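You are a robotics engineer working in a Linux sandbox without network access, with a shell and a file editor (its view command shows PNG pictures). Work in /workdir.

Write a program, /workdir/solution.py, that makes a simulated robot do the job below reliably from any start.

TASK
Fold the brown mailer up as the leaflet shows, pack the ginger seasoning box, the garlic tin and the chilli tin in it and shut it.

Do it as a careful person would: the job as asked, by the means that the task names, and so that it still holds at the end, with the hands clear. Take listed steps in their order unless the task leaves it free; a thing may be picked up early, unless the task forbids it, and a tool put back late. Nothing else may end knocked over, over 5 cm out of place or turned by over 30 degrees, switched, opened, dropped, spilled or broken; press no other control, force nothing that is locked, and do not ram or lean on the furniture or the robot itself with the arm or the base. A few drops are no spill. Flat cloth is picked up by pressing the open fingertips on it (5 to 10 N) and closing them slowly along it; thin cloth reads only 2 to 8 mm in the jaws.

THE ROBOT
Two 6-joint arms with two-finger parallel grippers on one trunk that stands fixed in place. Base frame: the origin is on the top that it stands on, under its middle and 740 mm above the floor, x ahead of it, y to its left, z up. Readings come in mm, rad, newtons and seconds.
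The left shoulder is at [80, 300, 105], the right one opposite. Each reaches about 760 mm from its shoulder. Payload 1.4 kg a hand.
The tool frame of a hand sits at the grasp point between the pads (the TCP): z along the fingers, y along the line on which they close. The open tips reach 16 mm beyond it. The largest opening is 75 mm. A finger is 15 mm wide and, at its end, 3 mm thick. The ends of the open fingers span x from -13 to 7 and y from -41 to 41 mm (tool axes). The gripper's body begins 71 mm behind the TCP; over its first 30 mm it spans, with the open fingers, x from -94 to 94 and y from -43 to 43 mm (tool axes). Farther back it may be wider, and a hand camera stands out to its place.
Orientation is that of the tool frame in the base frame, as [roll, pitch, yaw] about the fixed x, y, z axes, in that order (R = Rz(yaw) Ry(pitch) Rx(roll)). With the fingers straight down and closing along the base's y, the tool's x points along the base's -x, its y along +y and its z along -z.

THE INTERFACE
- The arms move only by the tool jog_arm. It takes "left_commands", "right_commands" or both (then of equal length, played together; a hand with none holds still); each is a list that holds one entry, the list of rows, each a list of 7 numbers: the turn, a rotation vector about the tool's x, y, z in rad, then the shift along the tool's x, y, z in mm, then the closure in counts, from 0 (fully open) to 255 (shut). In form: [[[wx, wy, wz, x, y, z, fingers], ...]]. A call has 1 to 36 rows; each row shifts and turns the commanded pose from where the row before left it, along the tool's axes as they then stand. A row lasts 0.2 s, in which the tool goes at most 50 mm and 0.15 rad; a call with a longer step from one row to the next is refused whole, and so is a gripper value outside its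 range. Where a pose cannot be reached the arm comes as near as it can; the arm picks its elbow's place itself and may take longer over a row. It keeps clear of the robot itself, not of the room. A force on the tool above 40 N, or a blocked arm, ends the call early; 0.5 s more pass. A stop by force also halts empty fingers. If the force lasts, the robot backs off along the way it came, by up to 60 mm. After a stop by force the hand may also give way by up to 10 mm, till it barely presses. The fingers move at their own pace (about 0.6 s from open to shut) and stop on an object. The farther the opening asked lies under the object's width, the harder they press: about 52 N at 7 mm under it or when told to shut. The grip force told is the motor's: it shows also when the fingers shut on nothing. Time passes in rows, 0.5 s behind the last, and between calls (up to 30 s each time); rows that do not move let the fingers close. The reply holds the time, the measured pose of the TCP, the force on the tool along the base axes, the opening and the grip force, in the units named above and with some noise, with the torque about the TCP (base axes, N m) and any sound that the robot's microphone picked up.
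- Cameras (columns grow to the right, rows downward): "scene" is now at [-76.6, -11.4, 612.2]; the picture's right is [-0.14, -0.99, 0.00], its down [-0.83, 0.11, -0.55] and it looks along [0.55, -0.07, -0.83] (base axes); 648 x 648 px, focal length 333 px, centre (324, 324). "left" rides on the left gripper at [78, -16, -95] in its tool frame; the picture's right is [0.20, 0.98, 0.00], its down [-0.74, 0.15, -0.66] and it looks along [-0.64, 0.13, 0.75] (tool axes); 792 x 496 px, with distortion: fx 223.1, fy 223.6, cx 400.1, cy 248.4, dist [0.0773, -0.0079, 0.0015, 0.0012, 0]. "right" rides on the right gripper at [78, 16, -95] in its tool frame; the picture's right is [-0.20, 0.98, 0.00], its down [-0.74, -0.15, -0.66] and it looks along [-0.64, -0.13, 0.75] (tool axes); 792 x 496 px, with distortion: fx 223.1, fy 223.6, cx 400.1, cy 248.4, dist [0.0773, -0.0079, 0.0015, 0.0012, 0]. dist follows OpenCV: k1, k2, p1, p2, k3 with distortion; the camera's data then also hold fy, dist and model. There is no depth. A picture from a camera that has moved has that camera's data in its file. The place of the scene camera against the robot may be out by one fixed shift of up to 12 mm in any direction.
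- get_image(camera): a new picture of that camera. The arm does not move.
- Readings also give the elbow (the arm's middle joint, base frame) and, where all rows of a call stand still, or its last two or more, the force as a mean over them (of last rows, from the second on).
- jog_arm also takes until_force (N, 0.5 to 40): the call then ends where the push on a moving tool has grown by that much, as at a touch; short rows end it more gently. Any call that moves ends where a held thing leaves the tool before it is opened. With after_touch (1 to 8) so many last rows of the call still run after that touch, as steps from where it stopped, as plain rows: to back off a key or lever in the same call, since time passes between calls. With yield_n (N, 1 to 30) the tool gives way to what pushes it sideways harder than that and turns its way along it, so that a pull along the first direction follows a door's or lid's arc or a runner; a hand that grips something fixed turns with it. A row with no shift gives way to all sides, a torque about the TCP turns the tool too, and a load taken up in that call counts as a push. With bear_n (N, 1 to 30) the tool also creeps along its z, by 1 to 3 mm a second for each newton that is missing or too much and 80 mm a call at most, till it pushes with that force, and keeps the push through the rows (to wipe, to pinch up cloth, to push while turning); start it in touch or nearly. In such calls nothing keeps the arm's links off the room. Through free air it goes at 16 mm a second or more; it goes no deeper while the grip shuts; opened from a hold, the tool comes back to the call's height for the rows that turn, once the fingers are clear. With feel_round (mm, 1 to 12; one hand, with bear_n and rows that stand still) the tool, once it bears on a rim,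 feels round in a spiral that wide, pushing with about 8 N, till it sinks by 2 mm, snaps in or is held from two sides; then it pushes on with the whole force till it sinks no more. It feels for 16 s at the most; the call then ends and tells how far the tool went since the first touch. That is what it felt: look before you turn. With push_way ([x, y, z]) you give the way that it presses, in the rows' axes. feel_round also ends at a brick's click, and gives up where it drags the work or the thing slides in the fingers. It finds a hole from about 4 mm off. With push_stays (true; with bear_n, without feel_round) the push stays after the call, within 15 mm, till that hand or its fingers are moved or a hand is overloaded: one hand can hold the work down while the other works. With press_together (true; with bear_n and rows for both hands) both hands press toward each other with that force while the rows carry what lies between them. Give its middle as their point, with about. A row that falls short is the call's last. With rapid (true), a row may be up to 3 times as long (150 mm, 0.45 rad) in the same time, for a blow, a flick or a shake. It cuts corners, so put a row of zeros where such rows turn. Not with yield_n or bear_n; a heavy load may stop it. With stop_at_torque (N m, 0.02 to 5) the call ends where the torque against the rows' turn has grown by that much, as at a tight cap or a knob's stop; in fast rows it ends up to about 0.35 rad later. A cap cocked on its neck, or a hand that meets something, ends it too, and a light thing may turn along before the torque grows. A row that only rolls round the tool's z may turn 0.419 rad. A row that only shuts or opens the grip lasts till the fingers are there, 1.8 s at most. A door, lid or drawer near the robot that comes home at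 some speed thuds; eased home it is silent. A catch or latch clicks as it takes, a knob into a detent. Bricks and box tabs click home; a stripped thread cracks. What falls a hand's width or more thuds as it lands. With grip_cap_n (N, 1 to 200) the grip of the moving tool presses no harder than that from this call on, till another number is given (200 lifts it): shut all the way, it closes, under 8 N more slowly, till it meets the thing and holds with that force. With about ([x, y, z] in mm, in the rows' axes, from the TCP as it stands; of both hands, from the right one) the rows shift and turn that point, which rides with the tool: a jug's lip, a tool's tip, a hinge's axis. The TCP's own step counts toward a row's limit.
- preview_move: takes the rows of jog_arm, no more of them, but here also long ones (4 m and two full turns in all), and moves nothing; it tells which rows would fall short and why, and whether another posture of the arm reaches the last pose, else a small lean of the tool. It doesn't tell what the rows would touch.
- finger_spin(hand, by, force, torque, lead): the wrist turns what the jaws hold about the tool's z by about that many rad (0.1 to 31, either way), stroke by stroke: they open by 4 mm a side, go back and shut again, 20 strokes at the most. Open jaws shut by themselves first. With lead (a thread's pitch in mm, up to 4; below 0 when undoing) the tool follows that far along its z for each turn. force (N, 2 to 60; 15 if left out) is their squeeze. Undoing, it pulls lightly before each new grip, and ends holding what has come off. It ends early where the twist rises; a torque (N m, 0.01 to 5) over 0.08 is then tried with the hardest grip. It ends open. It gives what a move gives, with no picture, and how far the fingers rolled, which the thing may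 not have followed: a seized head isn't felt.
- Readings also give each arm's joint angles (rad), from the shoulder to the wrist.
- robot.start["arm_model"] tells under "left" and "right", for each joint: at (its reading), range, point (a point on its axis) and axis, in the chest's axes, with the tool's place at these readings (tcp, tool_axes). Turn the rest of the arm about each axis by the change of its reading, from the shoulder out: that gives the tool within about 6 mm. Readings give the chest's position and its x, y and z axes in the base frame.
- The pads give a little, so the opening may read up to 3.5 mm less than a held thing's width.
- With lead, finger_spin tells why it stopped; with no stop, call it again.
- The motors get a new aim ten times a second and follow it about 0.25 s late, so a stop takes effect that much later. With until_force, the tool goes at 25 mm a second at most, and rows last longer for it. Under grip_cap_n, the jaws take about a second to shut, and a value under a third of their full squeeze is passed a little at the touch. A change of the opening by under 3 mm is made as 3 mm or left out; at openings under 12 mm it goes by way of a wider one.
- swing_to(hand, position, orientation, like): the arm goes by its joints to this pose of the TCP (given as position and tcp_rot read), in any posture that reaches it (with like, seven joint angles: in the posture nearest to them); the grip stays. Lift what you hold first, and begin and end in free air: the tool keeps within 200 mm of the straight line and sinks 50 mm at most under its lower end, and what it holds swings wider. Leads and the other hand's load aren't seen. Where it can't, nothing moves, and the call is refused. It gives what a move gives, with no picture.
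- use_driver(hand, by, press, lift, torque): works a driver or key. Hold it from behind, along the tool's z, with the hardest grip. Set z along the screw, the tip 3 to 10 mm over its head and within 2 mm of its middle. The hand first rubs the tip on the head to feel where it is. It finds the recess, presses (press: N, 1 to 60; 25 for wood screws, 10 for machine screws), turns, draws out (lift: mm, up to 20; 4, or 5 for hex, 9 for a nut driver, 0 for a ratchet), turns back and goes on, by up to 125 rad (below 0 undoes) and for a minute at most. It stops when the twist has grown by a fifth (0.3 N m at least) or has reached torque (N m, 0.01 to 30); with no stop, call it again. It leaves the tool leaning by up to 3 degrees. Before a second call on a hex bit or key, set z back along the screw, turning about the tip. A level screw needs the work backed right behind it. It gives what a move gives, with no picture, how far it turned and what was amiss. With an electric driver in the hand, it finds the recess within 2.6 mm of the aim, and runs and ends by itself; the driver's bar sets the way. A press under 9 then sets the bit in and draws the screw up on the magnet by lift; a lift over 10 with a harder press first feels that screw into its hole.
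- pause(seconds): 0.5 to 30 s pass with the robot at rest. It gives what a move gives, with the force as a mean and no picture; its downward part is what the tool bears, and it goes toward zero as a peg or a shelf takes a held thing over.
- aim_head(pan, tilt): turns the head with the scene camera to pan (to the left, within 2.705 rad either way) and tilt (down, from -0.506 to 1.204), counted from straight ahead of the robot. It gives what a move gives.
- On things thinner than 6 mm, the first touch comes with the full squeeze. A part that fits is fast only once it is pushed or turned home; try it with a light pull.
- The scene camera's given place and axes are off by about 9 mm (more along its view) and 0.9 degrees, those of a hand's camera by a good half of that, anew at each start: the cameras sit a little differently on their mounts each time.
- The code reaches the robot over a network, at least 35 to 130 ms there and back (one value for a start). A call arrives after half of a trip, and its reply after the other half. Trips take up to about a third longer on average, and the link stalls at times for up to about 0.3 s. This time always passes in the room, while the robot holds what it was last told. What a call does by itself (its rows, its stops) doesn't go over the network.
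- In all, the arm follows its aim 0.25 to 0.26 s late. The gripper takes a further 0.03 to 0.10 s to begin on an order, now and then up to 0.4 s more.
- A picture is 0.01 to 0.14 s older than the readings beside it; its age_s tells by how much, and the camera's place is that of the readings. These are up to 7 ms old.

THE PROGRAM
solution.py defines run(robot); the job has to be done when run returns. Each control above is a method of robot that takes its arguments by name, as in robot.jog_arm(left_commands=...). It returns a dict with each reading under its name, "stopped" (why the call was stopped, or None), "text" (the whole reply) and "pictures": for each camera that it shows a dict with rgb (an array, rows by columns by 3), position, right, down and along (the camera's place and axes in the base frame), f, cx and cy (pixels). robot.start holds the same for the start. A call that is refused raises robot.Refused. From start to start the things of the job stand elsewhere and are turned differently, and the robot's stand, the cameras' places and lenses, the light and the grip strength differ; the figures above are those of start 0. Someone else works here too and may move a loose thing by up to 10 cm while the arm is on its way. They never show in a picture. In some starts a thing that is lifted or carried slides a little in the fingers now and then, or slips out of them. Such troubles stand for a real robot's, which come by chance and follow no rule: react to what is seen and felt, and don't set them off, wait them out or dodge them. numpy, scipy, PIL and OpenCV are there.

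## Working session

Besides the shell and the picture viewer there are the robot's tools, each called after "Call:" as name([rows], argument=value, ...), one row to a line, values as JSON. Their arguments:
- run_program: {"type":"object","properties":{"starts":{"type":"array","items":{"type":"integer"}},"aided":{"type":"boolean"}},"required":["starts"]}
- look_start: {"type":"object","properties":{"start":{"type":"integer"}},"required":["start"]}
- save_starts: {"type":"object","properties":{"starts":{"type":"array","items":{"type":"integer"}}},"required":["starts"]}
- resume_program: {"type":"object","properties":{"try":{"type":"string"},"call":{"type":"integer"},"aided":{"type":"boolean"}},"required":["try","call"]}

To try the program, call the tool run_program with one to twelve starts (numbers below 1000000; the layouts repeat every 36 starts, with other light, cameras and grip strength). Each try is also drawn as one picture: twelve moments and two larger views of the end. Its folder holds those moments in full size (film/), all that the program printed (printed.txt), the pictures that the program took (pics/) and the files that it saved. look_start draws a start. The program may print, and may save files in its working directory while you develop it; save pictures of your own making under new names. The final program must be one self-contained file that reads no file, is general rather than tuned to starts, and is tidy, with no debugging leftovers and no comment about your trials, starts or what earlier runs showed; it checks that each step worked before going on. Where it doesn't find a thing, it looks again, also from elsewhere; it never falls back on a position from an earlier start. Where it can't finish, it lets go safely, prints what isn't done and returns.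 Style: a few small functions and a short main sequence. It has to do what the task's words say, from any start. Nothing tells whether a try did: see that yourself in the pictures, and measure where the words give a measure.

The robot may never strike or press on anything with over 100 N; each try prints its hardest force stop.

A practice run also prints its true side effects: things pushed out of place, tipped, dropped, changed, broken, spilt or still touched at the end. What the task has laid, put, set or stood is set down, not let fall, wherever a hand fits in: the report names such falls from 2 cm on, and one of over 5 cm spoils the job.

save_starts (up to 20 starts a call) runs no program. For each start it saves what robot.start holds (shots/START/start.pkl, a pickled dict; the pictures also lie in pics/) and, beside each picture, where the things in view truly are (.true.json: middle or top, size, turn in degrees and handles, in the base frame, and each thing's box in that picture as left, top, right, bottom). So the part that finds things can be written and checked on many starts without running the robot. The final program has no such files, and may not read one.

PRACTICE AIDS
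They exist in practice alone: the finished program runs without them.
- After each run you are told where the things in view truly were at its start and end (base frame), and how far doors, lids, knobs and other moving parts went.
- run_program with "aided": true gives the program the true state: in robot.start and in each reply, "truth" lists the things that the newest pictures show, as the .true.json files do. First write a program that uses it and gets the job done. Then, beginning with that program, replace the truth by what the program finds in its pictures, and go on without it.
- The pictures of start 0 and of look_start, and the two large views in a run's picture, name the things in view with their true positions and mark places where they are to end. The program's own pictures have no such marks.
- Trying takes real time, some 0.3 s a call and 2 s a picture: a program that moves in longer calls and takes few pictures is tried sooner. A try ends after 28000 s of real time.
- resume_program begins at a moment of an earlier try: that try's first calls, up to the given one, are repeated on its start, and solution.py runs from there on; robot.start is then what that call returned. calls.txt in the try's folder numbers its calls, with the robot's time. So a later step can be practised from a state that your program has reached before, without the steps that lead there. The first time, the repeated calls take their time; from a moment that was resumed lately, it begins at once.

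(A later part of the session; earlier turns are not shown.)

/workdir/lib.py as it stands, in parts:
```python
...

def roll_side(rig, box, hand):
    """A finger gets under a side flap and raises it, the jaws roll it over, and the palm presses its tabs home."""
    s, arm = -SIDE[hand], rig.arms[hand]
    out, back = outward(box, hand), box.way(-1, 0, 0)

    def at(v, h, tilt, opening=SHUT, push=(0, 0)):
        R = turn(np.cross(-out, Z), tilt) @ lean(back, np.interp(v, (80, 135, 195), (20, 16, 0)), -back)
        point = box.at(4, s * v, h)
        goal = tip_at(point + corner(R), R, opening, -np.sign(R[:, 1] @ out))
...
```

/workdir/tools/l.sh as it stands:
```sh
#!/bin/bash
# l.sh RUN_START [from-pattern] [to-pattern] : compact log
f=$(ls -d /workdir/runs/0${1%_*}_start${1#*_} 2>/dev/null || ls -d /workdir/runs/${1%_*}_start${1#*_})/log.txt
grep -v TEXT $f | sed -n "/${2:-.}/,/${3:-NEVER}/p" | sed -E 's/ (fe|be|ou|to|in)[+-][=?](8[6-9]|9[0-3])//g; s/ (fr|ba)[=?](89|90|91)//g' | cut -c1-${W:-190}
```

```bash
cd /workdir; cat src/c_box.py src/e_rig.py
```

```text
# ---------------------------------------------------------------- the mailer
# Flat coordinates in mm: u toward the front wall, v along it, origin in the middle of the base.

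CARD = 3.0
BOARD_TOP = 8.0
BOARD_CORNERS = np.array([(along, across, 0) for along in (-140, 140) for across in (-65, 65)], float)
# Size, colour, the place along the box where it goes, and the lean and camera side of the hand there.
Goods = namedtuple('Goods', 'width length hues saturation place lean side')
GOODS = {'ginger': Goods(48, 85, (75, 170), 0.2, 0, 22, 0),
         'garlic': Goods(50, 50, (41, 68), 0.45, 50, 22, -90),
         'chilli': Goods(50, 50, (-15, 18), 0.45, -50, 15, -90)}


def mirrored(half):
    return half + [(u, -v) for u, v in half[::-1]]


def make_panels():
    """Each panel as (parent, point on its crease, way from the crease to its free edge, outline)."""
    panels = {
        'base': (None, (0, 0), (1, 0), mirrored([(56.5, 98.3), (-56.5, 98.3)])),
        'front': ('base', (56.5, 0), (1, 0),
                  mirrored([(110, 3), (113, 8), (120, 10), (120, 96.3), (56.5, 96.3)])),
        'back': ('base', (-56.5, 0), (-1, 0), mirrored([(-56.5, 96.3), (-119.5, 96.3)])),
        'lid': ('back', (-119.5, 0), (-1, 0), mirrored([(-119.5, 87.4), (-230, 87.4)])),
        'tuck': ('lid', (-230, 0), (-1, 0), mirrored([(-230, 82.7), (-264, 82.7), (-280, 78), (-287, 63)])),
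    }
    ear = [(59.6, 95), (118, 95), (116.3, 123), (102, 148.2), (62.5, 148.2), (59.6, 146)]
    wing = [(-122.7, 87.4), (-128.5, 106), (-136, 116), (-152.4, 130.8), (-170, 141.7), (-204.6, 141.7),
            (-224, 87.4)]
    edge = [(51, 230.4), (41.7, 230.4), (39.7, 233.1), (19.9, 233.1), (17.9, 230.4)]
    for s, name in ((1, '+'), (-1, '-')):
        parts = {
            'front ear': ('front', 95, ear),
            'back ear': ('back', 95, [(-u, v) for u, v in ear]),
            'outer': ('base', 98.3, [(58.1, 98.3), (58.1, 161.3), (-58.1, 161.3), (-58.1, 98.3)]),
            'top': ('outer' + name, 161.3, [(54.2, 161.3), (54.2, 168.2), (-54.2, 168.2), (-54.2, 161.3)]),
            'inner': ('top' + name, 168.2,
                      [(54.2, 168.2)] + edge + [(-u, v) for u, v in edge[::-1]] + [(-54.2, 168.2)]),
            'wing': ('lid', 87.4, wing)}
        for part, (parent, crease, outline) in parts.items():
            panels[part + name] = (parent, (0, s * crease), (0, s), [(u, s * v) for u, v in outline])
    return {name: (parent, vec(*point, CARD / 2), vec(*way, 0), np.array(outline, float))
            for name, (parent, point, way, outline) in panels.items()}


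PANELS = make_panels()
NAMES = list(PANELS)
SLOTS = [np.array([(u - 11.8, v - 2.6), (u + 11.8, v - 2.6), (u + 11.8, v + 2.6), (u - 11.8, v + 2.6)])
         for u in (-29.9, 29.9) for v in (-92.4, 92.4)]


def panel_map():
    """The index of the panel at each mm of the flat blank, from (-300, -250) on; -1 where there is none."""
    labels = np.full((450, 500), -1, np.int32)
    for label, outline in [*enumerate(p[3] for p in PANELS.values()), *((-1, slot) for slot in SLOTS)]:
        cv2.fillPoly(labels, [np.int32((outline[:, ::-1] + (250, 300)) * 16)], label, shift=4)
    return labels


def edge_points():
    """Points along all edges: place, tangent, outward normal, panel, and whether the edge is a crease."""
    rows = []
    for index, outline, hole in [*((i, p[3], 1) for i, p in enumerate(PANELS.values())),
                                 *((0, slot, -1) for slot in SLOTS)]:
        _, point, way, _ = PANELS[NAMES[index]]
        ahead = np.roll(outline, -1, 0)
        sense = hole * np.sign(np.sum(outline[:, 0] * ahead[:, 1] - outline[:, 1] * ahead[:, 0]))
        for a, b in zip(outline, ahead):
            length = np.linalg.norm(b - a)
            t = (b - a) / max(length, 1e-6)
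            n = sense * vec(t[1], -t[0])
            count = int(length / (5 if hole > 0 else 3))
            for s in (np.arange(count) + 0.5) / max(count, 1):
                p = a + (b - a) * s
                crease = index > 0 and abs((p - point[:2]) @ way[:2]) < 0.1
                child = hole > 0 and any(parent == NAMES[index] and abs((p - q[:2]) @ w[:2]) < 2
                                         for parent, q, w, _ in PANELS.values())
                if not child:
                    rows.append([*p, CARD / 2, *t, 0, *n, 0, index, crease])
    rows = np.array(rows)
    return rows[:, :3], rows[:, 3:6], rows[:, 6:9], rows[:, 9].astype(int), rows[:, 10] > 0


LABELS = panel_map()
EDGE_PLACE, EDGE_TANGENT, EDGE_NORMAL, EDGE_PANEL, EDGE_CREASE = edge_points()


class Box:
    """The mailer's state: x, y, heading of its front and the angle of each crease (mm, degrees)."""

    def __init__(self, x, y, front):
        self.state = np.r_[x, y, front, np.zeros(len(NAMES) - 1)]

    def __getitem__(self, name):
        return self.state[2 + NAMES.index(name)]

    def __setitem__(self, name, angle):
        self.state[2 + NAMES.index(name)] = angle

    @property
    def middle(self):
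        return vec(*self.state[:2], 0)

    def bent(self, angles):
        """A copy with some creases at other angles."""
        other = Box(0, 0, 0)
        other.state = self.state.copy()
        for name, angle in angles.items():
            other[name] = angle
        return other

    def at(self, u, v, z, panel='base'):
        """Where a point of the flat blank now is; z is 0 on a panel's outer face."""
        R, t = (part[NAMES.index(panel)] for part in panel_poses(self.state))
        return t + R @ vec(u, v, z)

    def way(self, u, v, z, panel='base'):
        return unit(self.at(u, v, z, panel) - self.at(0, 0, 0, panel))

    def cloud(self):
        """Points all over the card."""
        cells = np.argwhere(LABELS[::16, ::16] >= 0) * 16
        flat = np.vstack([EDGE_PLACE[::2], np.column_stack([cells - (300, 250), np.zeros(len(cells))])])
        Rs, ts = (part[np.r_[EDGE_PANEL[::2], LABELS[tuple(cells.T)]]] for part in panel_poses(self.state))
        return np.einsum('nij,nj->ni', Rs, flat) + ts


class Board(namedtuple('Board', 'middle length')):
    """The board that the goods stand on: the middle of its top, and the heading of its length."""

    def cloud(self):
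        """Points all over it, and over the strip that the goods take up."""
        flat = [(along, across, 18 * (abs(along) < 120 and abs(across) < 45))
                for along in np.linspace(-140, 140, 29) for across in np.linspace(-65, 65, 13)]
        return self.middle + flat @ turn(Z, self.length).T

    @property
    def right_end(self):
        return self.cloud()[:, 1].min()

    def height_at(self, point):
        """The height of what a thing stands on at a point."""
        return BOARD_TOP * (abs((point - self.middle) @ turn(Z, self.length))[:2] < BOARD_CORNERS[-1, :2]).all()


def panel_poses(state):
    """Rotation and shift of each panel from flat coordinates into the base frame."""
    Rs, ts = [turn(Z, state[2])], [vec(*state[:2], 0)]
    for (parent, point, way, _), angle in zip(list(PANELS.values())[1:], state[3:]):
        i, R = NAMES.index(parent), turn(vec(way[1], -way[0], 0), angle)
        Rs.append(Rs[i] @ R)
        ts.append(ts[i] + Rs[i] @ (point - R @ point))
    return np.array(Rs), np.array(ts)


def card_along(poses, origin, points, skip):
    """For rays from origin through points, the share of the way at which they first meet card."""
    Rs, ts = poses
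    o = np.einsum('pji,pj->pi', Rs, origin - ts)
    d = np.einsum('pji,nj->npi', Rs, points - origin)
    s = (CARD / 2 - o[:, 2]) / np.where(abs(d[..., 2]) < 1e-9, 1e-9, d[..., 2])
    cell = np.clip(o[:, :2] + d[..., :2] * s[..., None] + (300.5, 250.5), 0, (449, 499)).astype(int)
    index = np.arange(len(Rs))
    hit = (LABELS[cell[..., 0], cell[..., 1]] == index) & (s > 0) & (index != skip[:, None])
    return np.where(hit, s, np.inf).min(1)


# ---------------------------------------------------------------- moving

TIP = 16.0
OPEN, SHUT = 75.0, 0.0
DETOURS = np.array([(0, 0, 0), (0, 0, 50), (0, 50, 0), (0, 50, 50), (60, 0, 20), (-40, 40, 0), (0, 0, 100), (0, 100, 0),
                    (0, 90, 90), (50, 50, 50), (-40, 90, 40), (100, 0, 60), (30, -60, 50)], float)


def lean(toward, degrees, camera):
    """Tool axes: fingers down with the camera on the given side, then leant to point toward a way."""
    return turn(unit(np.cross(toward, Z)), degrees) @ frame(-Z, camera)


def tip_at(point, R, opening, finger=0):
    """The goal that puts one fingertip (+1, -1: on that side of the tool's y; 0: their middle) at a point."""
    return point - R @ vec(0, finger * opening / 2, TIP), R, opening


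class Rig:
    """The robot, moved in true poses."""

    def __init__(self, robot):
        self.robot = robot
        self.arms = {hand: Arm(hand, robot.start) for hand in HANDS}
        self.box = self.board = None
        self.wall = -np.inf
        self.sightings = []
        self.scene_error = np.zeros(3), np.eye(3)
        self.clicks = 0

    def take(self, reply):
        for arm in self.arms.values():
            arm.read(reply)
        self.clicks += reply['text'].count('click')
        return reply

    def recover(self, reply):
        """After a stop the robot aims near where it is; a swing on the spot makes that aim known."""
        for hand, arm in self.arms.items():
            arm.told, arm.slack = arm.reading, True
            try:
                self.robot.swing_to(hand=hand, position=reply[hand + '_position'],
                                    orientation=reply[hand + '_tcp_rot'], like=reply[hand + '_joint angles'])
            except self.robot.Refused:
                pass

    def play(self, plans, hold=0, **options):
        """Runs each hand's list of (joint angles, opening). Gives why it ended early, or None."""
        done, count = 0, max(map(len, plans.values())) + hold
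        while done < count:
            batch = range(done, min(done + 36, count))
            slack = {hand: [(arm.aim, arm.opening)] for hand, arm in self.arms.items() if arm.slack}
            rows = {hand + '_commands': [[self.arms[hand].row(*plan[min(i, len(plan) - 1)]) for i in batch]]
                    for hand, plan in {**slack, **plans}.items()}
            reply = self.take(self.robot.jog_arm(**rows, **options))
            stopped, done = reply['stopped'], batch.stop
            for arm in self.arms.values():
                arm.slack = False
            if stopped:
                self.recover(reply)
            if stopped and 'left the tool' in stopped:
                row = re.search(r'row (\d+)', stopped)
                done = min(batch.start + int(row[1]) if row else done, count - 1)
            elif stopped or 'out of reach' in reply['text']:
                for hand in plans:
                    self.arms[hand].forget_aim()
                return stopped or 'out of reach'
        return None

    def move(self, paths, pace=30, **options):
        """Takes each hand through its goals (place, axes, opening) in straight lines, pace mm to a row."""
        plans = {hand: [] for hand in paths}
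        last = {hand: self.arms[hand].goal for hand in paths}
        for goals in zip(*paths.values()):
            steps = {hand: (p - last[hand][0], log(last[hand][1].T @ R), opening - last[hand][2])
                     for hand, (p, R, opening) in zip(paths, goals)}
            count = 1 + int(max(max(np.linalg.norm(shift), 330 * np.linalg.norm(spin), abs(change) / 2)
                                for shift, spin, change in steps.values()) / pace)
            for hand, (shift, spin, change) in steps.items():
                p, R, opening = last[hand]
                for s in np.arange(1, count + 1) / count:
                    q, room = self.arms[hand].joints(p + shift * s, R @ rot(spin * s))
                    if room < 0:
                        raise Failed(f'the {hand} arm cannot reach {np.round(p + shift * s)}')
                    plans[hand].append((q, opening + change * s))
            last = dict(zip(paths, goals))
        return self.play(plans, **options)

    def leave(self, hand, goals, pace=30, **options):
        """Takes a hand away from the work, and goes on more slowly after a stop."""
        for slower in (1, 2, 3):
            if not self.move({hand: goals}, pace / slower, **options):
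                return
        raise Failed(f'the {hand} hand is caught')

    def gaps(self, hand, plan, things):
        """How far the arm stays from some things, and from the wall beside the table, at each step of a plan."""
        balls = np.array([self.arms[hand].balls(*step)[7:] for step in plan])
        points = cKDTree(np.vstack([[-1000 * Z]] + [thing.cloud() for thing in things if thing]))
        return (np.minimum(points.query(balls[..., :3])[0], balls[..., 1] - self.wall) - balls[..., 3]).min(1)

    def route(self, hand, goal, floor, detour):
        """A plan by the joints that is shifted by a detour on its way, and how much nearer it comes to things."""
        arm, (p, R, opening) = self.arms[hand], goal
        p0, R0, _ = last = arm.goal
        corners, room = zip(*(arm.joints(*pose) for pose in ((p0 + detour, R0), (p + detour, R), (p, R))))
        if room[-1] < 0:
            raise Failed(f'the {hand} arm cannot reach {np.round(p)}')
        corners = [arm.aim, *corners]
        fine = [arm.pose(a + (b - a) * s) for a, b in zip(corners, corners[1:])
                for s in np.linspace(0, 1, 2 + int(60 * abs(b - a).max()))]
        for place, _ in fine:
            place[2] = max(place[2], min(floor, p[2], p0[2]))
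        plan = []
        for (place, axes), (ahead, then) in zip(fine, fine[1:]):
            if np.linalg.norm(ahead - last[0]) > 36 or np.linalg.norm(log(then.T @ last[1])) > 0.115:
                plan.append((arm.joints(place, axes)[0], opening))
                last = place, axes
        plan.append((corners[-1], opening))
        gaps = np.minimum(20, self.gaps(hand, [(arm.aim, arm.opening), *plan], (self.box, self.board)))
        return plan, min(gaps) - min(gaps[0], gaps[-1]) - 100 * (detour.any() and min(room) < 0.02)

    def swing(self, goals, floor=60):
        """Takes each hand to its goal round what is in the way, with the tool no lower than floor."""
        plans = {}
        for hand, goal in goals.items():
            routes = []
            for detour in DETOURS * (1, SIDE[hand], 1):
                plan, gap = self.route(hand, goal, floor, detour)
                if gap > max((best for _, best in routes), default=-np.inf):
                    free = self.allows(hand, [q for q, _ in plan[::-1 - len(plan) // 30][::-1]])
                    routes.append((plan, gap - 200 * (not free)))
                if routes[-1][1] > -2:
                    break
            plans[hand] = max(routes, key=lambda route: route[1])[0]
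            self.arms[hand].trim /= 2
        if self.play(plans, hold=1):
            raise Failed('an arm has met something on its way')

    def reach(self, hand, goals, tolerance, pace=30):
        """Moves a hand through free air, and pushes its joints the last bit to their aim."""
        arm = self.arms[hand]
        self.move({hand: goals}, pace, hold=2)
        for _ in range(3):
            (p, R), (aim, axes, _) = arm.pose(), arm.goal
            if np.linalg.norm(p - aim + TIP * (R - axes)[:, 2]) < tolerance:
                break
            arm.trim = np.clip(arm.trim + 0.8 * (arm.aim - arm.q), -0.03, 0.03)
            self.play({hand: [(arm.aim, arm.opening)]}, hold=1)

    def allows(self, hand, joints):
        """Whether the robot lets the arm take these joint angles one after another."""
        arm = self.arms[hand]
        lead_in = np.linspace(arm.aim, joints[0], 2 + int(abs(joints[0] - arm.aim).max() / 1.3))[1:-1]
        poses = [arm.told] + [fk(hand, q)[:2] for q in (*lead_in, *joints)]
        rows = [[*map(float, log(R0.T @ R)), *map(float, R0.T @ (p - p0)), 128]
                for (p0, R0), (p, R) in zip(poses, poses[1:])]
        short = re.search(r'short: row [\d, ]*?(\d+) \(', self.robot.preview_move(**{hand + '_commands': [rows]})['text'])
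        return not short or int(short[1]) <= len(lead_in)

    def can(self, hand, goals, margin=0.04, avoid=None, by=-3):
        """Whether the arm can take these poses, off its joints' ends and clear of the robot, the wall and the board."""
        joints, room = zip(*(self.arms[hand].joints(p, R) for p, R, _ in goals))
        plan = [(q, opening) for q, (_, _, opening) in zip(joints, goals)]
        return (min(room) > margin and min(self.gaps(hand, plan, avoid or [self.board])) > by
                and self.allows(hand, joints))

    def choose(self, hand, paths, **demands):
        """The first of some paths that the arm can follow."""
        for goals in paths:
            if self.can(hand, goals, **demands):
                return goals
        raise Failed(f'the {hand} arm finds no way to reach the place')

    def view(self, camera):
        picture = self.robot.get_image(camera=camera)['pictures'][camera]
        if camera in HANDS:
            return View(picture, *self.arms[camera].camera(), self.arms.values())
        shift, twist = self.scene_error
        axes = np.array([picture[k] for k in ('right', 'down', 'along')])
        return View(picture, picture['position'] + shift, twist @ axes, self.arms.values())

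    def aim_head(self, point):
        self.take(self.robot.aim_head(pan=float(np.arctan2(point[1], point[0] + 100)), tilt=float(
            np.clip(np.arctan2(610, np.hypot(point[0] + 80, point[1])), 0, 1.2))))

    def park(self, *hands):
        self.swing({hand: (vec(300, 300 * SIDE[hand], 300), lean(X, 45, -X), OPEN) for hand in hands}, 150)


# ---------------------------------------------------------------- calibrating

def survey_poses(rig, hand, box, count):
    """Poses with widely differing wrist angles from which the hand camera sees the blank."""
    arm, random, found, chosen = rig.arms[hand], np.random.default_rng(0), [], []
    middle = box.middle + Y * SIDE[arm.hand] * np.clip(-SIDE[arm.hand] * box.middle[1] - 100, 0, 150)
    for _ in range(4000):
        p = middle + random.uniform((-90, -160, 80), (120, 160, 190))
        R = lean(heading(random.uniform(0, 360)), random.uniform(0, 48), heading(random.uniform(0, 360)))
        q, room = arm.joints(p, R)
        place, axes = arm.camera(q)
        wrist = p + R @ WRIST
        if (room > 0.2 and q[1] > -0.2 and axes[2, 2] < -0.5 and wrist[1] * SIDE[arm.hand] > -60
                and min(np.hypot(*point[:2]) for point in (p, place, wrist)) > 160
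                and np.hypot(*(wrist - base_of(arm.hand))[:2]) > 170
                and np.linalg.norm(place - axes[2] * place[2] / axes[2, 2] - middle) < 110):
            found.append((q, (p, R, OPEN)))
    while found and len(chosen) < count:
        found.sort(key=lambda a: min((np.linalg.norm(a[0] - b[0]) for b in chosen), default=0))
        q, goal = found.pop()
        if rig.can(hand, [goal], avoid=(box, rig.board), by=20):
            chosen.append((q, goal))
    return [goal for _, goal in sorted(chosen, key=lambda a: a[0][5])]


def adjust(rig, box):
    """Fits both arms' errors and the blank's place to where the hand cameras found themselves."""
    places = 1 + max(sighting[0] for sighting in rig.sightings)

    def residuals(x):
        for arm, error in zip(rig.arms.values(), x[:30].reshape(2, 15)):
            arm.set_error(error)
        parts = [x[:30] / np.tile(ARM_ERROR, 2)]
        for index, hand, q, state, place, axes in rig.sightings:
            shift = x[30 + 3 * index:][:3]
            middle, R = vec(*state[:2], 0), turn(Z, shift[2])
            p, A = rig.arms[hand].camera(q)
            parts += [(middle + R @ (place - middle) + vec(*shift[:2], 0) - p) / 0.9,
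                      np.degrees(log(A.T @ axes @ R.T)) / 0.3]
        return np.concatenate(parts + [x[30:] / 50])

    x = solve(residuals, np.zeros(30 + 3 * places), (100, 10, 4, 2, 2), slice(30, None))
    box.state[:3] = rig.sightings[-1][3][:3] + x[-3:]
    return np.median(abs(residuals(x)[30:]))


def survey(rig, box, hand, count, index):
    """Looks at the blank from several poses of a hand. Gives where the camera found itself each time."""
    sightings = []
    for goal in survey_poses(rig, hand, box, count):
        rig.swing({hand: goal}, 100)
        view = rig.view(hand)
        _, share, matched = fit([view], box.state, np.zeros(19), (20, 5), (30, 25, 15, 15, 8, 4, 2.5))
        if share > 0.6 and matched > 80:
            sightings.append((index, hand, rig.arms[hand].q, box.state.copy(), view.place, view.axes))
    rig.park(hand)
    return sightings


def calibrate(rig, box, hands, count=7):
    """Learns the errors of the arms and the cameras on the blank. Tells whether it lay still and was seen well."""
    index = 1 + max((sighting[0] for sighting in rig.sightings), default=-1)
    before = fit_blank(rig.view('scene'), box.state)[0]
    found = [survey(rig, box, hand, count, index) for hand in hands]
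    if min(map(len, found)) < count // 2 or any(abs(fit_blank(rig.view('scene'), box.state)[0] - before)[:3] > (4, 4, 1.5)):
        return False
    rig.sightings += sum(found, [])
    if adjust(rig, box) > 2:
        raise Failed('the pictures of the blank do not agree')
    rig.scene_error = np.zeros(3), np.eye(3)
    view = rig.view('scene')
    place, axes = view.place, view.axes
    share = fit([view], box.state, np.zeros(19), (9, 0.9), (20, 10, 6, 4, 3))[1]
    rig.scene_error = view.place - place, view.axes @ axes.T
    return share > 0.6


def look(rig, box, doubts, *hands):
    """Measures the mailer anew. The doubts give, for creases that were worked, the least, likely and most angle."""
    box.state = box.bent({name: likely for name, (_, likely, _) in doubts.items()}).state
    ranges, found = {name: (low, high) for name, (low, _, high) in doubts.items()}, []
    for shift in (25, 120):
        found.append(measure([rig.view(camera) for camera in ('scene', *hands)], box, ranges, shift))
        if found[-1][1] > 0.75:
            break
    state, share = max(found, key=lambda f: f[1])
    if share < 0.5:
        raise Failed('the mailer does not look as it should')
    box.state = state
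```

```bash
cd /workdir; for r in runs/048_* runs/050_*; do b=$(basename $r); s=${b#*_start}; n=${b%_start*}; echo "== $b"; W=200 tools/l.sh ${n#0}_$s 'MARK roll_sides' 'MARK pack' | grep ' roll_side [LR]' | awk '{ if ($0 ~ /g5[0-2] /) {p=1; c=0} ; if (p && c<3) {print; c++} }' | sed -E 's/ (fe|be|wi|li)[+-]?[=?]-?[0-9]+//g; s/roll_side //; s/T\([^)]*\)[0-9]+//' ; done 2>&1 | cut -c1-130
```

```text
== 048_start36
== 048_start39
#306 L(278,101,78) e(-2,0,2) F(1,0,1) g50  |  in+?19 ou-=57 to-=13 in-=52
#309 L(280,64,37) e(2,-10,2) F(0,-1,0) g32  |  in+?19 to-=10 in-=134
#313 L(281,71,25) e(1,-8,3) F(-1,-2,4) g11  |  in+?19 to-=52 in-=123
== 048_start42
#340 L(276,38,76) e(-2,1,0) F(-3,2,1) g50  |  ba?92 in+?19 ou-=74 to-=8 in-=22
#343 L(277,2,37) e(2,-10,2) F(-2,0,1) g33  |  in+?19 to-=98 in-=53
#344 L(278,3,27) e(1,-13,5) F(-1,-3,7) g16  |  in+?19 to-=78
#373 R(271,-116,74) e(-2,0,-2) F(1,-3,1) g50  |  ou+=81 to+=6 in+=31 to-=82 in-=98
#376 R(299,-76,47) e(25,13,11) F(-3,-2,18) g33  |  to+=73 in+=66 to-=82 in-=98
#377 R(284,-91,28) e(9,4,6) F(-5,5,13) g36  |  fr=88 to+=78 to-=82 in-=98
== 048_start43
== 048_start52
== 048_start53
#350 L(272,49,76) e(-3,0,0) F(-2,2,1) g50  |  ba=86 in+=20 ou-=75 to-=7 in-=22
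#353 L(276,13,37) e(2,-10,2) F(-1,0,2) g33  |  ba=86 in+?20 to-=98 in-=48
#354 L(276,16,26) e(1,-12,4) F(0,-3,6) g17  |  ba=86 in+?20 to-=84 in-=82
#382 R(272,-115,78) e(-2,1,3) F(1,-2,1) g51  |  ba=88 ou+=75 to+=9 in+=39
#385 R(272,-82,37) e(1,8,2) F(-1,1,1) g32  |  in+=58
#386 R(273,-86,27) e(0,8,5) F(-1,0,9) g15  |  to+=76 in+=95
== 048_start56
#284 L(278,97,77) e(-2,0,1) F(1,2,0) g50  |  fr=88 ba?92 in+?13 ou-=80 to-=6 in-=24
#287 L(279,63,38) e(2,-8,3) F(-1,0,2) g32  |  fr=88 in+?13 to-=98 in-=45
#291 L(278,72,24) e(-1,-5,2) F(0,-1,1) g14  |  fr=88 in+?13 to-=70 in-=107
#319 R(273,-120,76) e(-2,-1,0) F(2,-1,0) g50  |  fr=88 ou+=80 to+=6 in+=23
#322 R(275,-85,36) e(2,8,0) F(-2,0,2) g31  |  to+=98 in+=47
#323 R(275,-92,26) e(0,6,3) F(-2,2,12) g14  |  fr=88 to+=75 in+=96
== 048_start57
#287 L(278,89,75) e(-2,1,-1) F(2,1,1) g50  |  ba?92 in+?18 ou-=78 to-=7 in-=28
#290 L(280,55,35) e(2,-7,0) F(0,1,2) g33  |  in+?18 to-=98 in-=51
#291 L(281,61,25) e(1,-7,2) F(-1,1,8) g14  |  in+?18 to-=74 in-=99
#319 R(268,-115,77) e(-3,0,1) F(2,-1,1) g50  |  ou+=74 to+=9 in+=36
#322 R(271,-82,36) e(2,7,1) F(-1,1,1) g32  |  in+=54
#323 R(271,-87,26) e(0,7,3) F(-1,0,8) g16  |  to+=81
== 048_start59
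== 048_start60
== 048_start63
#351 L(281,44,75) e(-3,1,-1) F(-2,2,0) g50  |  ba?92 in+?19 ou-=76 to-=7 in-=21
#354 L(282,8,38) e(1,-10,3) F(0,1,2) g33  |  fr=88 in+?19 to-=98 in-=46
#355 L(284,12,26) e(1,-10,4) F(-2,-2,9) g16  |  fr=88 in+?19 to-=80
== 048_start69
#298 L(282,98,76) e(-4,-1,0) F(2,1,1) g50  |  fr=88 ba?92 in+?12 ou-=78 to-=7 in-=23
#301 L(285,63,37) e(2,-10,1) F(-1,-1,2) g31  |  fr=88 in+?12 to-=98 in-=48
#305 L(284,74,22) e(-1,-5,0) F(2,-3,1) g13  |  in+?12 to-=69 in-=110
#334 R(273,-115,77) e(-3,0,1) F(1,-2,0) g50  |  ou+=76 to+=7 in+=24 to-=85 in-=94
#337 R(275,-81,36) e(2,8,1) F(0,1,2) g33  |  to+=98 in+=46 to-=85 in-=94
#338 R(277,-86,26) e(1,8,3) F(-1,0,9) g16  |  to+=78 to-=85 in-=94
== 050_start102
#351 L(270,-17,80) e(-2,-1,2) F(-2,3,0) g51  |  ba?92 in+?24 ou-=74 to-=9 in-=43
#354 L(272,-43,37) e(1,-3,2) F(0,2,0) g31  |  ba=88 in+?24 to-=10 in-=136
#355 L(272,-36,25) e(0,-1,3) F(0,-1,5) g13  |  ba=88 in+?24 to-=45 in-=127
== 050_start72
== 050_start75
#313 L(271,99,78) e(-1,0,0) F(1,2,0) g51  |  ba?92 in+?24 ou-=75 to-=9 in-=43
#316 L(272,69,35) e(2,-5,0) F(-1,0,0) g31  |  ba=92 in+?24 to-=9 in-=138
#320 L(273,76,23) e(0,-3,1) F(-1,0,2) g12  |  in+?24 to-=51 in-=124
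== 050_start79
#326 L(268,128,82) e(-4,-2,5) F(1,2,1) g51  |  ba=87 in+?25 ou-=73 to-=9 in-=41
#329 L(270,96,39) e(-2,-8,4) F(-1,-1,1) g30  |  ba=87 in+?25 to-=10 in-=134
#333 L(272,103,26) e(-2,-6,4) F(0,1,2) g11  |  ba=87 in+?25 to-=52 in-=124
== 050_start80
== 050_start83
#309 L(274,126,78) e(-2,0,1) F(0,2,1) g51  |  ba=88 in+?23 ou-=71 to-=10 in-=46
#312 L(276,97,37) e(1,-4,2) F(0,-1,1) g32  |  ba=88 in+?23 to-=9 in-=135
#316 L(277,104,24) e(0,-2,2) F(0,-1,5) g13  |  ba=88 in+?23 to-=49 in-=124
== 050_start88
#351 L(260,-8,78) e(-4,1,1) F(-2,3,1) g51  |  fr=88 ba?92 in+?25 ou-=80 to-=7 in-=29
#354 L(262,-37,37) e(-1,-2,2) F(-1,0,2) g32  |  fr=88 ba=88 in+?25 to-=98 in-=45
#355 L(263,-31,26) e(-1,-2,3) F(-1,0,8) g17  |  fr=88 ba=88 in+?25 to-=79
== 050_start89
#421 R(268,-155,78) e(-3,1,1) F(0,-1,1) g50  |  ba=88 ou+=75 to+=10 in+=44
#424 R(270,-125,36) e(0,5,0) F(-1,0,0) g30  |  ba=88 to+=9 in+=139
#425 R(272,-130,24) e(0,6,1) F(0,2,1) g19  |  ba=88 to+=32 in+=132
== 050_start93
#320 L(272,17,78) e(-3,-2,0) F(-1,2,1) g51  |  fr=88 ba?92 in+?24 ou-=72 to-=10 in-=46
#323 L(275,-13,35) e(1,-6,0) F(-1,1,1) g32  |  fr=88 in+?24 to-=9 in-=137
#327 L(275,-5,23) e(0,-3,1) F(0,-1,4) g13  |  fr=88 in+?24 to-=50 in-=123
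== 050_start95
#318 L(261,119,78) e(-3,0,1) F(0,1,1) g51  |  fr=88 ba=88 in+?24 ou-=79 to-=7 in-=39
#321 L(264,90,36) e(2,-3,1) F(-1,1,1) g30  |  fr=88 ba=88 in+?24 to-=11 in-=136
#322 L(265,98,24) e(1,-1,2) F(0,-1,3) g13  |  ba=88 in+?24 to-=46 in-=126
== 050_start96
#542 L(271,-14,78) e(-2,0,0) F(0,1,1) g51  |  ba?92 in+?24 ou-=71 to-=10 in-=46
#545 L(273,-44,36) e(1,-5,1) F(-2,2,0) g31  |  ba=87 in+?24 to-=10 in-=136
#546 L(273,-37,25) e(0,-3,2) F(0,-3,5) g13  |  ba=87 in+?24 to-=45 in-=127
== 050_start98
#317 L(271,98,79) e(-2,-2,2) F(1,2,2) g51  |  ba?92 in+?24 ou-=77 to-=8 in-=41
#320 L(272,70,37) e(1,-5,1) F(-1,2,2) g31  |  in+?24 to-=11 in-=136
#321 L(273,77,25) e(0,-2,3) F(0,-1,5) g14  |  in+?24 to-=46 in-=126
```

```bash
cd /workdir; grep -n "def roll_side" -A42 /tmp/src_ctx14/f_skills.py; cat spy.py
```

```text
254:def roll_side(rig, box, hand):
255-    """A finger gets under a side flap and raises it, the jaws roll it over, and the palm presses its tabs home."""
256-    s, arm = -SIDE[hand], rig.arms[hand]
257-    out, back = outward(box, hand), box.way(-1, 0, 0)
258-
259-    def at(v, h, tilt, opening=SHUT, push=(0, 0)):
260-        R = turn(np.cross(-out, Z), tilt) @ lean(back, np.interp(tilt, (0, 45), (20, 0)), -back)
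261-        point = box.at(4, s * v, h)
262-        goal = tip_at(point + corner(R), R, opening, -np.sign(R[:, 1] @ out))
263-        return arm.pressing(goal, -push[0] * out - push[1] * Z, point)
264-
265-    def astride(angle, radius, outer_v, outer_h, push):
266-        v, h = 98 - radius * np.sin(np.radians(angle)), 65 + radius * np.cos(np.radians(angle))
267-        return at(v, h, np.degrees(np.arctan2(h - outer_h, outer_v - v)), np.hypot(outer_v - v, h - outer_h), push)
268-
269-    def jaws(u, h, slant, opening, v=95, press=0):
270-        R = lean(back, slant, -back)
271-        return arm.pressing(tip_at(box.at(u, s * v, h) + corner(R), R, opening), -press * Z, box.at(20, s * 95, 66))
272-
273-    rig.swing({hand: at(245, 70, 45)})
274-    rig.reach(hand, [at(245, 7, 45)], 2)
275-    rig.move({hand: [at(212, 7, 45)]}, 12)
276-    rig.move({hand: [at(98 + r * np.cos(np.radians(a)), r * np.sin(np.radians(a)), 50, push=(a / 50, 0))
277-                     for a, r in ((12, 100), (25, 98), (38, 97), (50, 96))]
278-              + [at(135, 88, 50, 44, (1, 0)), at(100, 94, 50, 50, (1, 0))]}, 15)
279-    rig.move({hand: [astride(25, 29, 112, 56, (2, 0)), astride(50, 30, 107, 52, (3, 2)),
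280-                     astride(75, 32, 105, 50, (2, 3)), astride(100, 34, 104, 48, (1, 4)),
281-                     astride(125, 36, 104, 42, (0, 4)), astride(140, 40, 104, 36, (0, 3))]}, 8, hold=SET)
282-    heard = rig.clicks
283-    rig.move({hand: [jaws(4, 28, 20, 42, 83), jaws(4, 20, 20, 30, 89), jaws(4, 20, 20, 13)]}, 5, hold=2)
284-    rig.move({hand: [jaws(4, 22, 20, 17), jaws(-20, 22, 35, 17), jaws(-43, 24, 48, 17)]}, 8)
285-    for _ in range(3):
286-        rig.move({hand: [jaws(-43, 22, 48, SHUT)]}, hold=3)
287-        rig.move({hand: [jaws(-43, 22, 48, SHUT)]}, hold=2, grip_cap_n=9)
288-        rig.move({hand: [jaws(-43, 14, 48, SHUT), jaws(-43, 13, 48, SHUT, press=12)]}, 4, hold=3)
289-        rig.move({hand: [jaws(-43, 13, 48, 16, press=12)]}, hold=2, grip_cap_n=200)
290-        rig.move({hand: [jaws(-43, 24, 48, 16)]}, 8)
291-        if rig.clicks > heard:
292-            break
293-    rig.leave(hand, [jaws(-43, 24, 48, 30), jaws(-20, 100, 40, 30)], 15)
294-    return rig.clicks > heard
295-
296-
"""Development harness: logs every call, keeps pictures with their arm states, checkpoints."""
import os, sys, pickle, time, traceback, copy
import lib
from lib import *
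np.set_printoptions(precision=1,suppress=True,linewidth=220)
import re
_m=re.search(r'start(\d+)',os.getcwd()); START=int(_m.group(1)) if _m else -1
def I(v): return '('+','.join(str(int(round(x))) for x in v)+')'
TN={'front wall':'front','back wall':'back','lid':'lid','tuck flap':'tuck'}
for s,n in(('right','+'),('left','-')):
    TN.update({s+' front ear':'front ear'+n,s+' back ear':'back ear'+n,s+' outer wall':'outer'+n,s+' wall top':'top'+n,s+' inner wall':'inner'+n,s+' lid wing':'wing'+n,s+' wing':'wing'+n})
SH={n:(''.join(w[0] for w in n.rstrip('+-').split()) if 'ear' in n else n.rstrip('+-')[:2])+(n[-1] if n[-1] in '+-' else '') for n in NAMES}
class Spy:
    def __init__(s,robot):
        s.robot=robot; s.start=robot.start; s.Refused=robot.Refused; s.n=0; s.truth={}; s.fresh=set(); s.raw=open('raw.pkl','ab'); s.rig=None; s.clock=0; s.f=open('log.txt','a'); s.note(s.start); s.t0=time.time()
    def note(s,r):
        if r.get('truth') is not None:
            s.fresh={TN.get(t['name'].replace('brown mailer ','')) for t in r['truth']}
            for t in r['truth']: s.truth[t['name'].replace('brown mailer ','')]=t
        s.clock=r.get('clock',s.clock)
    def __getattr__(s,name):
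        def call(**k):
            r=getattr(s.robot,name)(**k); s.n+=1; s.note(r)
            pickle.dump((s.n,name,k,{a:b for a,b in r.items() if a!='pictures'},{h:(a.told,a.aim) for h,a in s.rig.arms.items()} if s.rig else None),s.raw); s.raw.flush()
            extra=[l[:150] for l in r['text'].split('\n') if l and not l.startswith(('clock','left_','right_','chest','head pan')) and 'joints allow' not in l and 'stops so far' not in l and 'as much as was asked' not in l and 'picture' not in l.lower()[:40] and not l.startswith('stopped in')]
            if extra and name!='get_image' and not r['text'].startswith('every') and 'joint 6' not in r['text']: s.log('   TEXT',extra)
            return r
        return call
    def log(s,*a): print(*a,file=s.f,flush=True)
    def true_state(s):
        b=s.truth.get('brown mailer'); st=np.zeros(19)
        if b: st[:3]=*b['centre'][:2],b['yaw']-90
        for n,t in s.truth.items():
            if n in TN and 'now' in t: st[2+NAMES.index(TN[n])]=t['now']
        return st
    def ang(s):
        b=s.truth.get('brown mailer')
        if not b: return ''
        return f"T{I(b['centre'])}{(b['yaw']-90)%360:.0f}"+(f" t{b['tilt']}" if b['tilt'] else '')+' '+show(s.true_state(),s.fresh)
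def show(st,fresh=NAMES): return ' '.join(f"{SH[n]}{'=' if n in fresh else '?'}{a:.0f}" for n,a in zip(NAMES[1:],st[3:]) if abs(a)>1.4)
class DRig(Rig):
    tag=''; loud=True
    def play(s,plans,**k):
        goal={h:s.arms[h].pose(p[-1][0])[0] for h,p in plans.items()}
        r=Rig.play(s,plans,**k)
        if s.loud or r:
            o=f"#{s.robot.n} {s.tag}"
            for h in plans:
                a=s.arms[h]; p,R=a.pose(); o+=f" {h[0].upper()}{I(p+R[:,2]*TIP)} e{I(p-goal[h])} F{I(a.force)} g{a.gap:.0f}"
            s.robot.log(o,'STOP '+r[:60] if r else '','|',s.robot.ang())
        return r
    def view(s,camera):
        v=Rig.view(s,camera); os.makedirs('v',exist_ok=True)
        w=copy.copy(v); w.light=w.brown=None; w.rgb=cv2.imencode('.png',v.rgb)[1]; w.hidden=cv2.imencode('.png',v.hidden)[1]
        w.truth=s.robot.true_state(); w.all=dict(s.robot.truth); w.camera=camera; w.tag=s.tag; w.arms=copy.deepcopy(s.arms); w.box=copy.deepcopy(getattr(s,'box',None))
        pickle.dump(w,open(f'v/{s.robot.n:04d}.pkl','wb'))
        return v
    def say(s,*a): s.robot.log(f'#{s.robot.n} t={s.robot.clock:.0f}',*a,'|',s.robot.ang())
    def mark(s,name):
        d={k:v for k,v in s.__dict__.items() if k not in('robot','move')}
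        pickle.dump((d,s.robot.n,s.robot.truth),open(f'mark_{name}.pkl','wb')); s.say('MARK',name)
def load_view(f):
    w=pickle.load(open(f,'rb')); hid=cv2.imdecode(w.hidden,0)
    v=View(dict(rgb=cv2.imdecode(w.rgb,1),f=w.f[0],fy=w.f[1],cx=w.centre[0],cy=w.centre[1],dist=w.lens),w.place,w.axes,w.arms.values())
    for k in('truth','all','camera','tag','arms','box'): setattr(v,k,getattr(w,k))
    return v
def begin(robot,mark=None):
    spy=Spy(robot)
    if mark:
        d,n,truth=pickle.load(open(mark,'rb')); rig=DRig.__new__(DRig); rig.__dict__.update(d); rig.robot=spy; spy.n=n; spy.truth={**truth,**spy.truth}
    else: rig=DRig(spy)
    spy.rig=rig
    return rig
def guarded(f):
    def run(robot):
        try: f(robot)
        except Exception: print(traceback.format_exc()[-700:])
    return run
def draw(view,state,k=1,mask=.0):
    im=(view.rgb*(1-mask*view.hidden[...,None])).astype(np.uint8); im=cv2.resize(im,None,fx=k,fy=k,interpolation=cv2.INTER_CUBIC)
    if state is not None:
        _,_,px,_,oc=outline(view,state)
        for p,o in zip(px,oc): cv2.circle(im,tuple(np.int32(((p+.5)*k-.5)*16).tolist()),14,(0,80,255) if o else (255,0,0),-1,cv2.LINE_AA,4)
    return im
def resume(robot,mark):
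    rig=begin(robot,mark)
    for a in rig.arms.values():
        if not hasattr(a,'trim'): a.trim=np.zeros(6)
        if not hasattr(a,'slack'): a.slack=False
    rig.clicks=0
    if not hasattr(rig,'off'):
        rig.off=rig.box.state[:3]-rig.robot.true_state()[:3]; rig.off[2]=(rig.off[2]+180)%360-180
        if getattr(lib,'DRY',0): rig.off*=0
    if getattr(lib,'DRY',0):
        for h,a in rig.arms.items(): robot.P[h]=[*a.told,a.opening]
    return rig
def sync(rig,box,cam='scene'):
    if cam: rig.view(cam)
    if getattr(lib,'DRY',0): return True
    box.state[:]=rig.robot.true_state(); box.state[:3]+=rig.off; box.state[2]%=360
    return True
def stepwise(rig,pics=()):
    mv=DRig.move; n=[0]
    def move(paths,pace=30,**k):
        (h,gs),=paths.items()
        for x in gs:
            r=mv(rig,{h:[x]},pace,**k); n[0]+=1
            if n[0] in pics: rig.view('scene')
        return r
    rig.move=move

STAGES='make_room lay_out raise_walls roll_sides pack fold_flaps shut tidy'.split()
def instrument(rig):
    """tags every skill and logs what the looks give against the truth"""
    def wrap(name):
        f=getattr(lib,name)
        def g(*a,**k):
            old,loud=rig.tag,rig.loud; rig.tag=name; rig.loud=loud and name not in('calibrate','stand_by','look_down')
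            try: r=f(*a,**k)
            finally: rig.tag,rig.loud=old,loud
            if name=='calibrate': rig.say('CAL',rig.box.state[:3],*[a.error for a in rig.arms.values()],rig.scene_error[0],len(rig.sightings))
            if name=='put': rig.view('left')
            if name in('pick','put','roll_side'): rig.say('RESULT',name,r,things(rig))
            return r
        setattr(lib,name,g)
    for n in 'calibrate withdraw lever carry fold_back grip_front slide_front release_front fold_front_ear fold_back_ear raise_back roll_side fold_tuck fold_wing hold_rim tuck_in press_lid pick put drag_board look_down stand_by push_right'.split():
        if hasattr(lib,n): wrap(n)
    m=lib.measure
    def measure(views,box,doubts,shift=25):
        st,share=m(views,box,doubts,shift); T=rig.robot.true_state(); d=st-T; d[2]=(d[2]+180)%360-180
        rig.say(f'LOOK s{shift} {share:.2f} d{I(d[:3])}',' '.join(f'{SH[n]}:{a:.0f}/{t:.0f}' for n,a,t in zip(NAMES[1:],st[3:],T[3:]) if n in doubts or abs(a-t)>6))
        return st,share
    lib.measure=measure
    for n in('find_goods','find_board','find_table_edge'):
        def g(*a,f=getattr(lib,n),n=n):
            r=f(*a); rig.robot.log(f'#{rig.robot.n} FIND',n,a[1] if n=='find_goods' else '',(I(r[0]),round(r[1])) if isinstance(r,tuple) else r,things(rig)); return r
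        setattr(lib,n,g)
def things(rig): return ' '.join(f"{k[:2] if 'board' not in k else 'B'}{I(v['centre'])}{v['yaw']:.0f}"+(f"t{v['tilt']}" if v['tilt'] else '') for k,v in rig.robot.truth.items() if any(w in k for w in('ginger','garlic','chilli','board')))
def job(robot,marks=None,last='tidy'):
    """the whole job, or from a stage's mark on: marks = {start: (try, stage)}"""
    first=marks[START][1] if marks and START in marks else None
    rig=begin(robot,f'/workdir/runs/{marks[START][0]}/mark_{first}.pkl' if first else None); instrument(rig)
    try:
        if not first: rig.site=Site(); rig.tag='ready'; lib.get_ready(rig)
        for name in STAGES[STAGES.index(first or STAGES[0]):STAGES.index(last)+1]:
            rig.tag=name; rig.mark(name); getattr(lib,name)(rig,rig.box,rig.site)
        rig.mark('end'); print('DONE',round(rig.robot.clock))
    except (Failed,robot.Refused) as why: print('FAILED',rig.tag,rig.robot.n,why); rig.say('FAILED',why); rig.mark('failed')
    except Exception: print(traceback.format_exc()[-500:]); rig.say('CRASH',traceback.format_exc())
```

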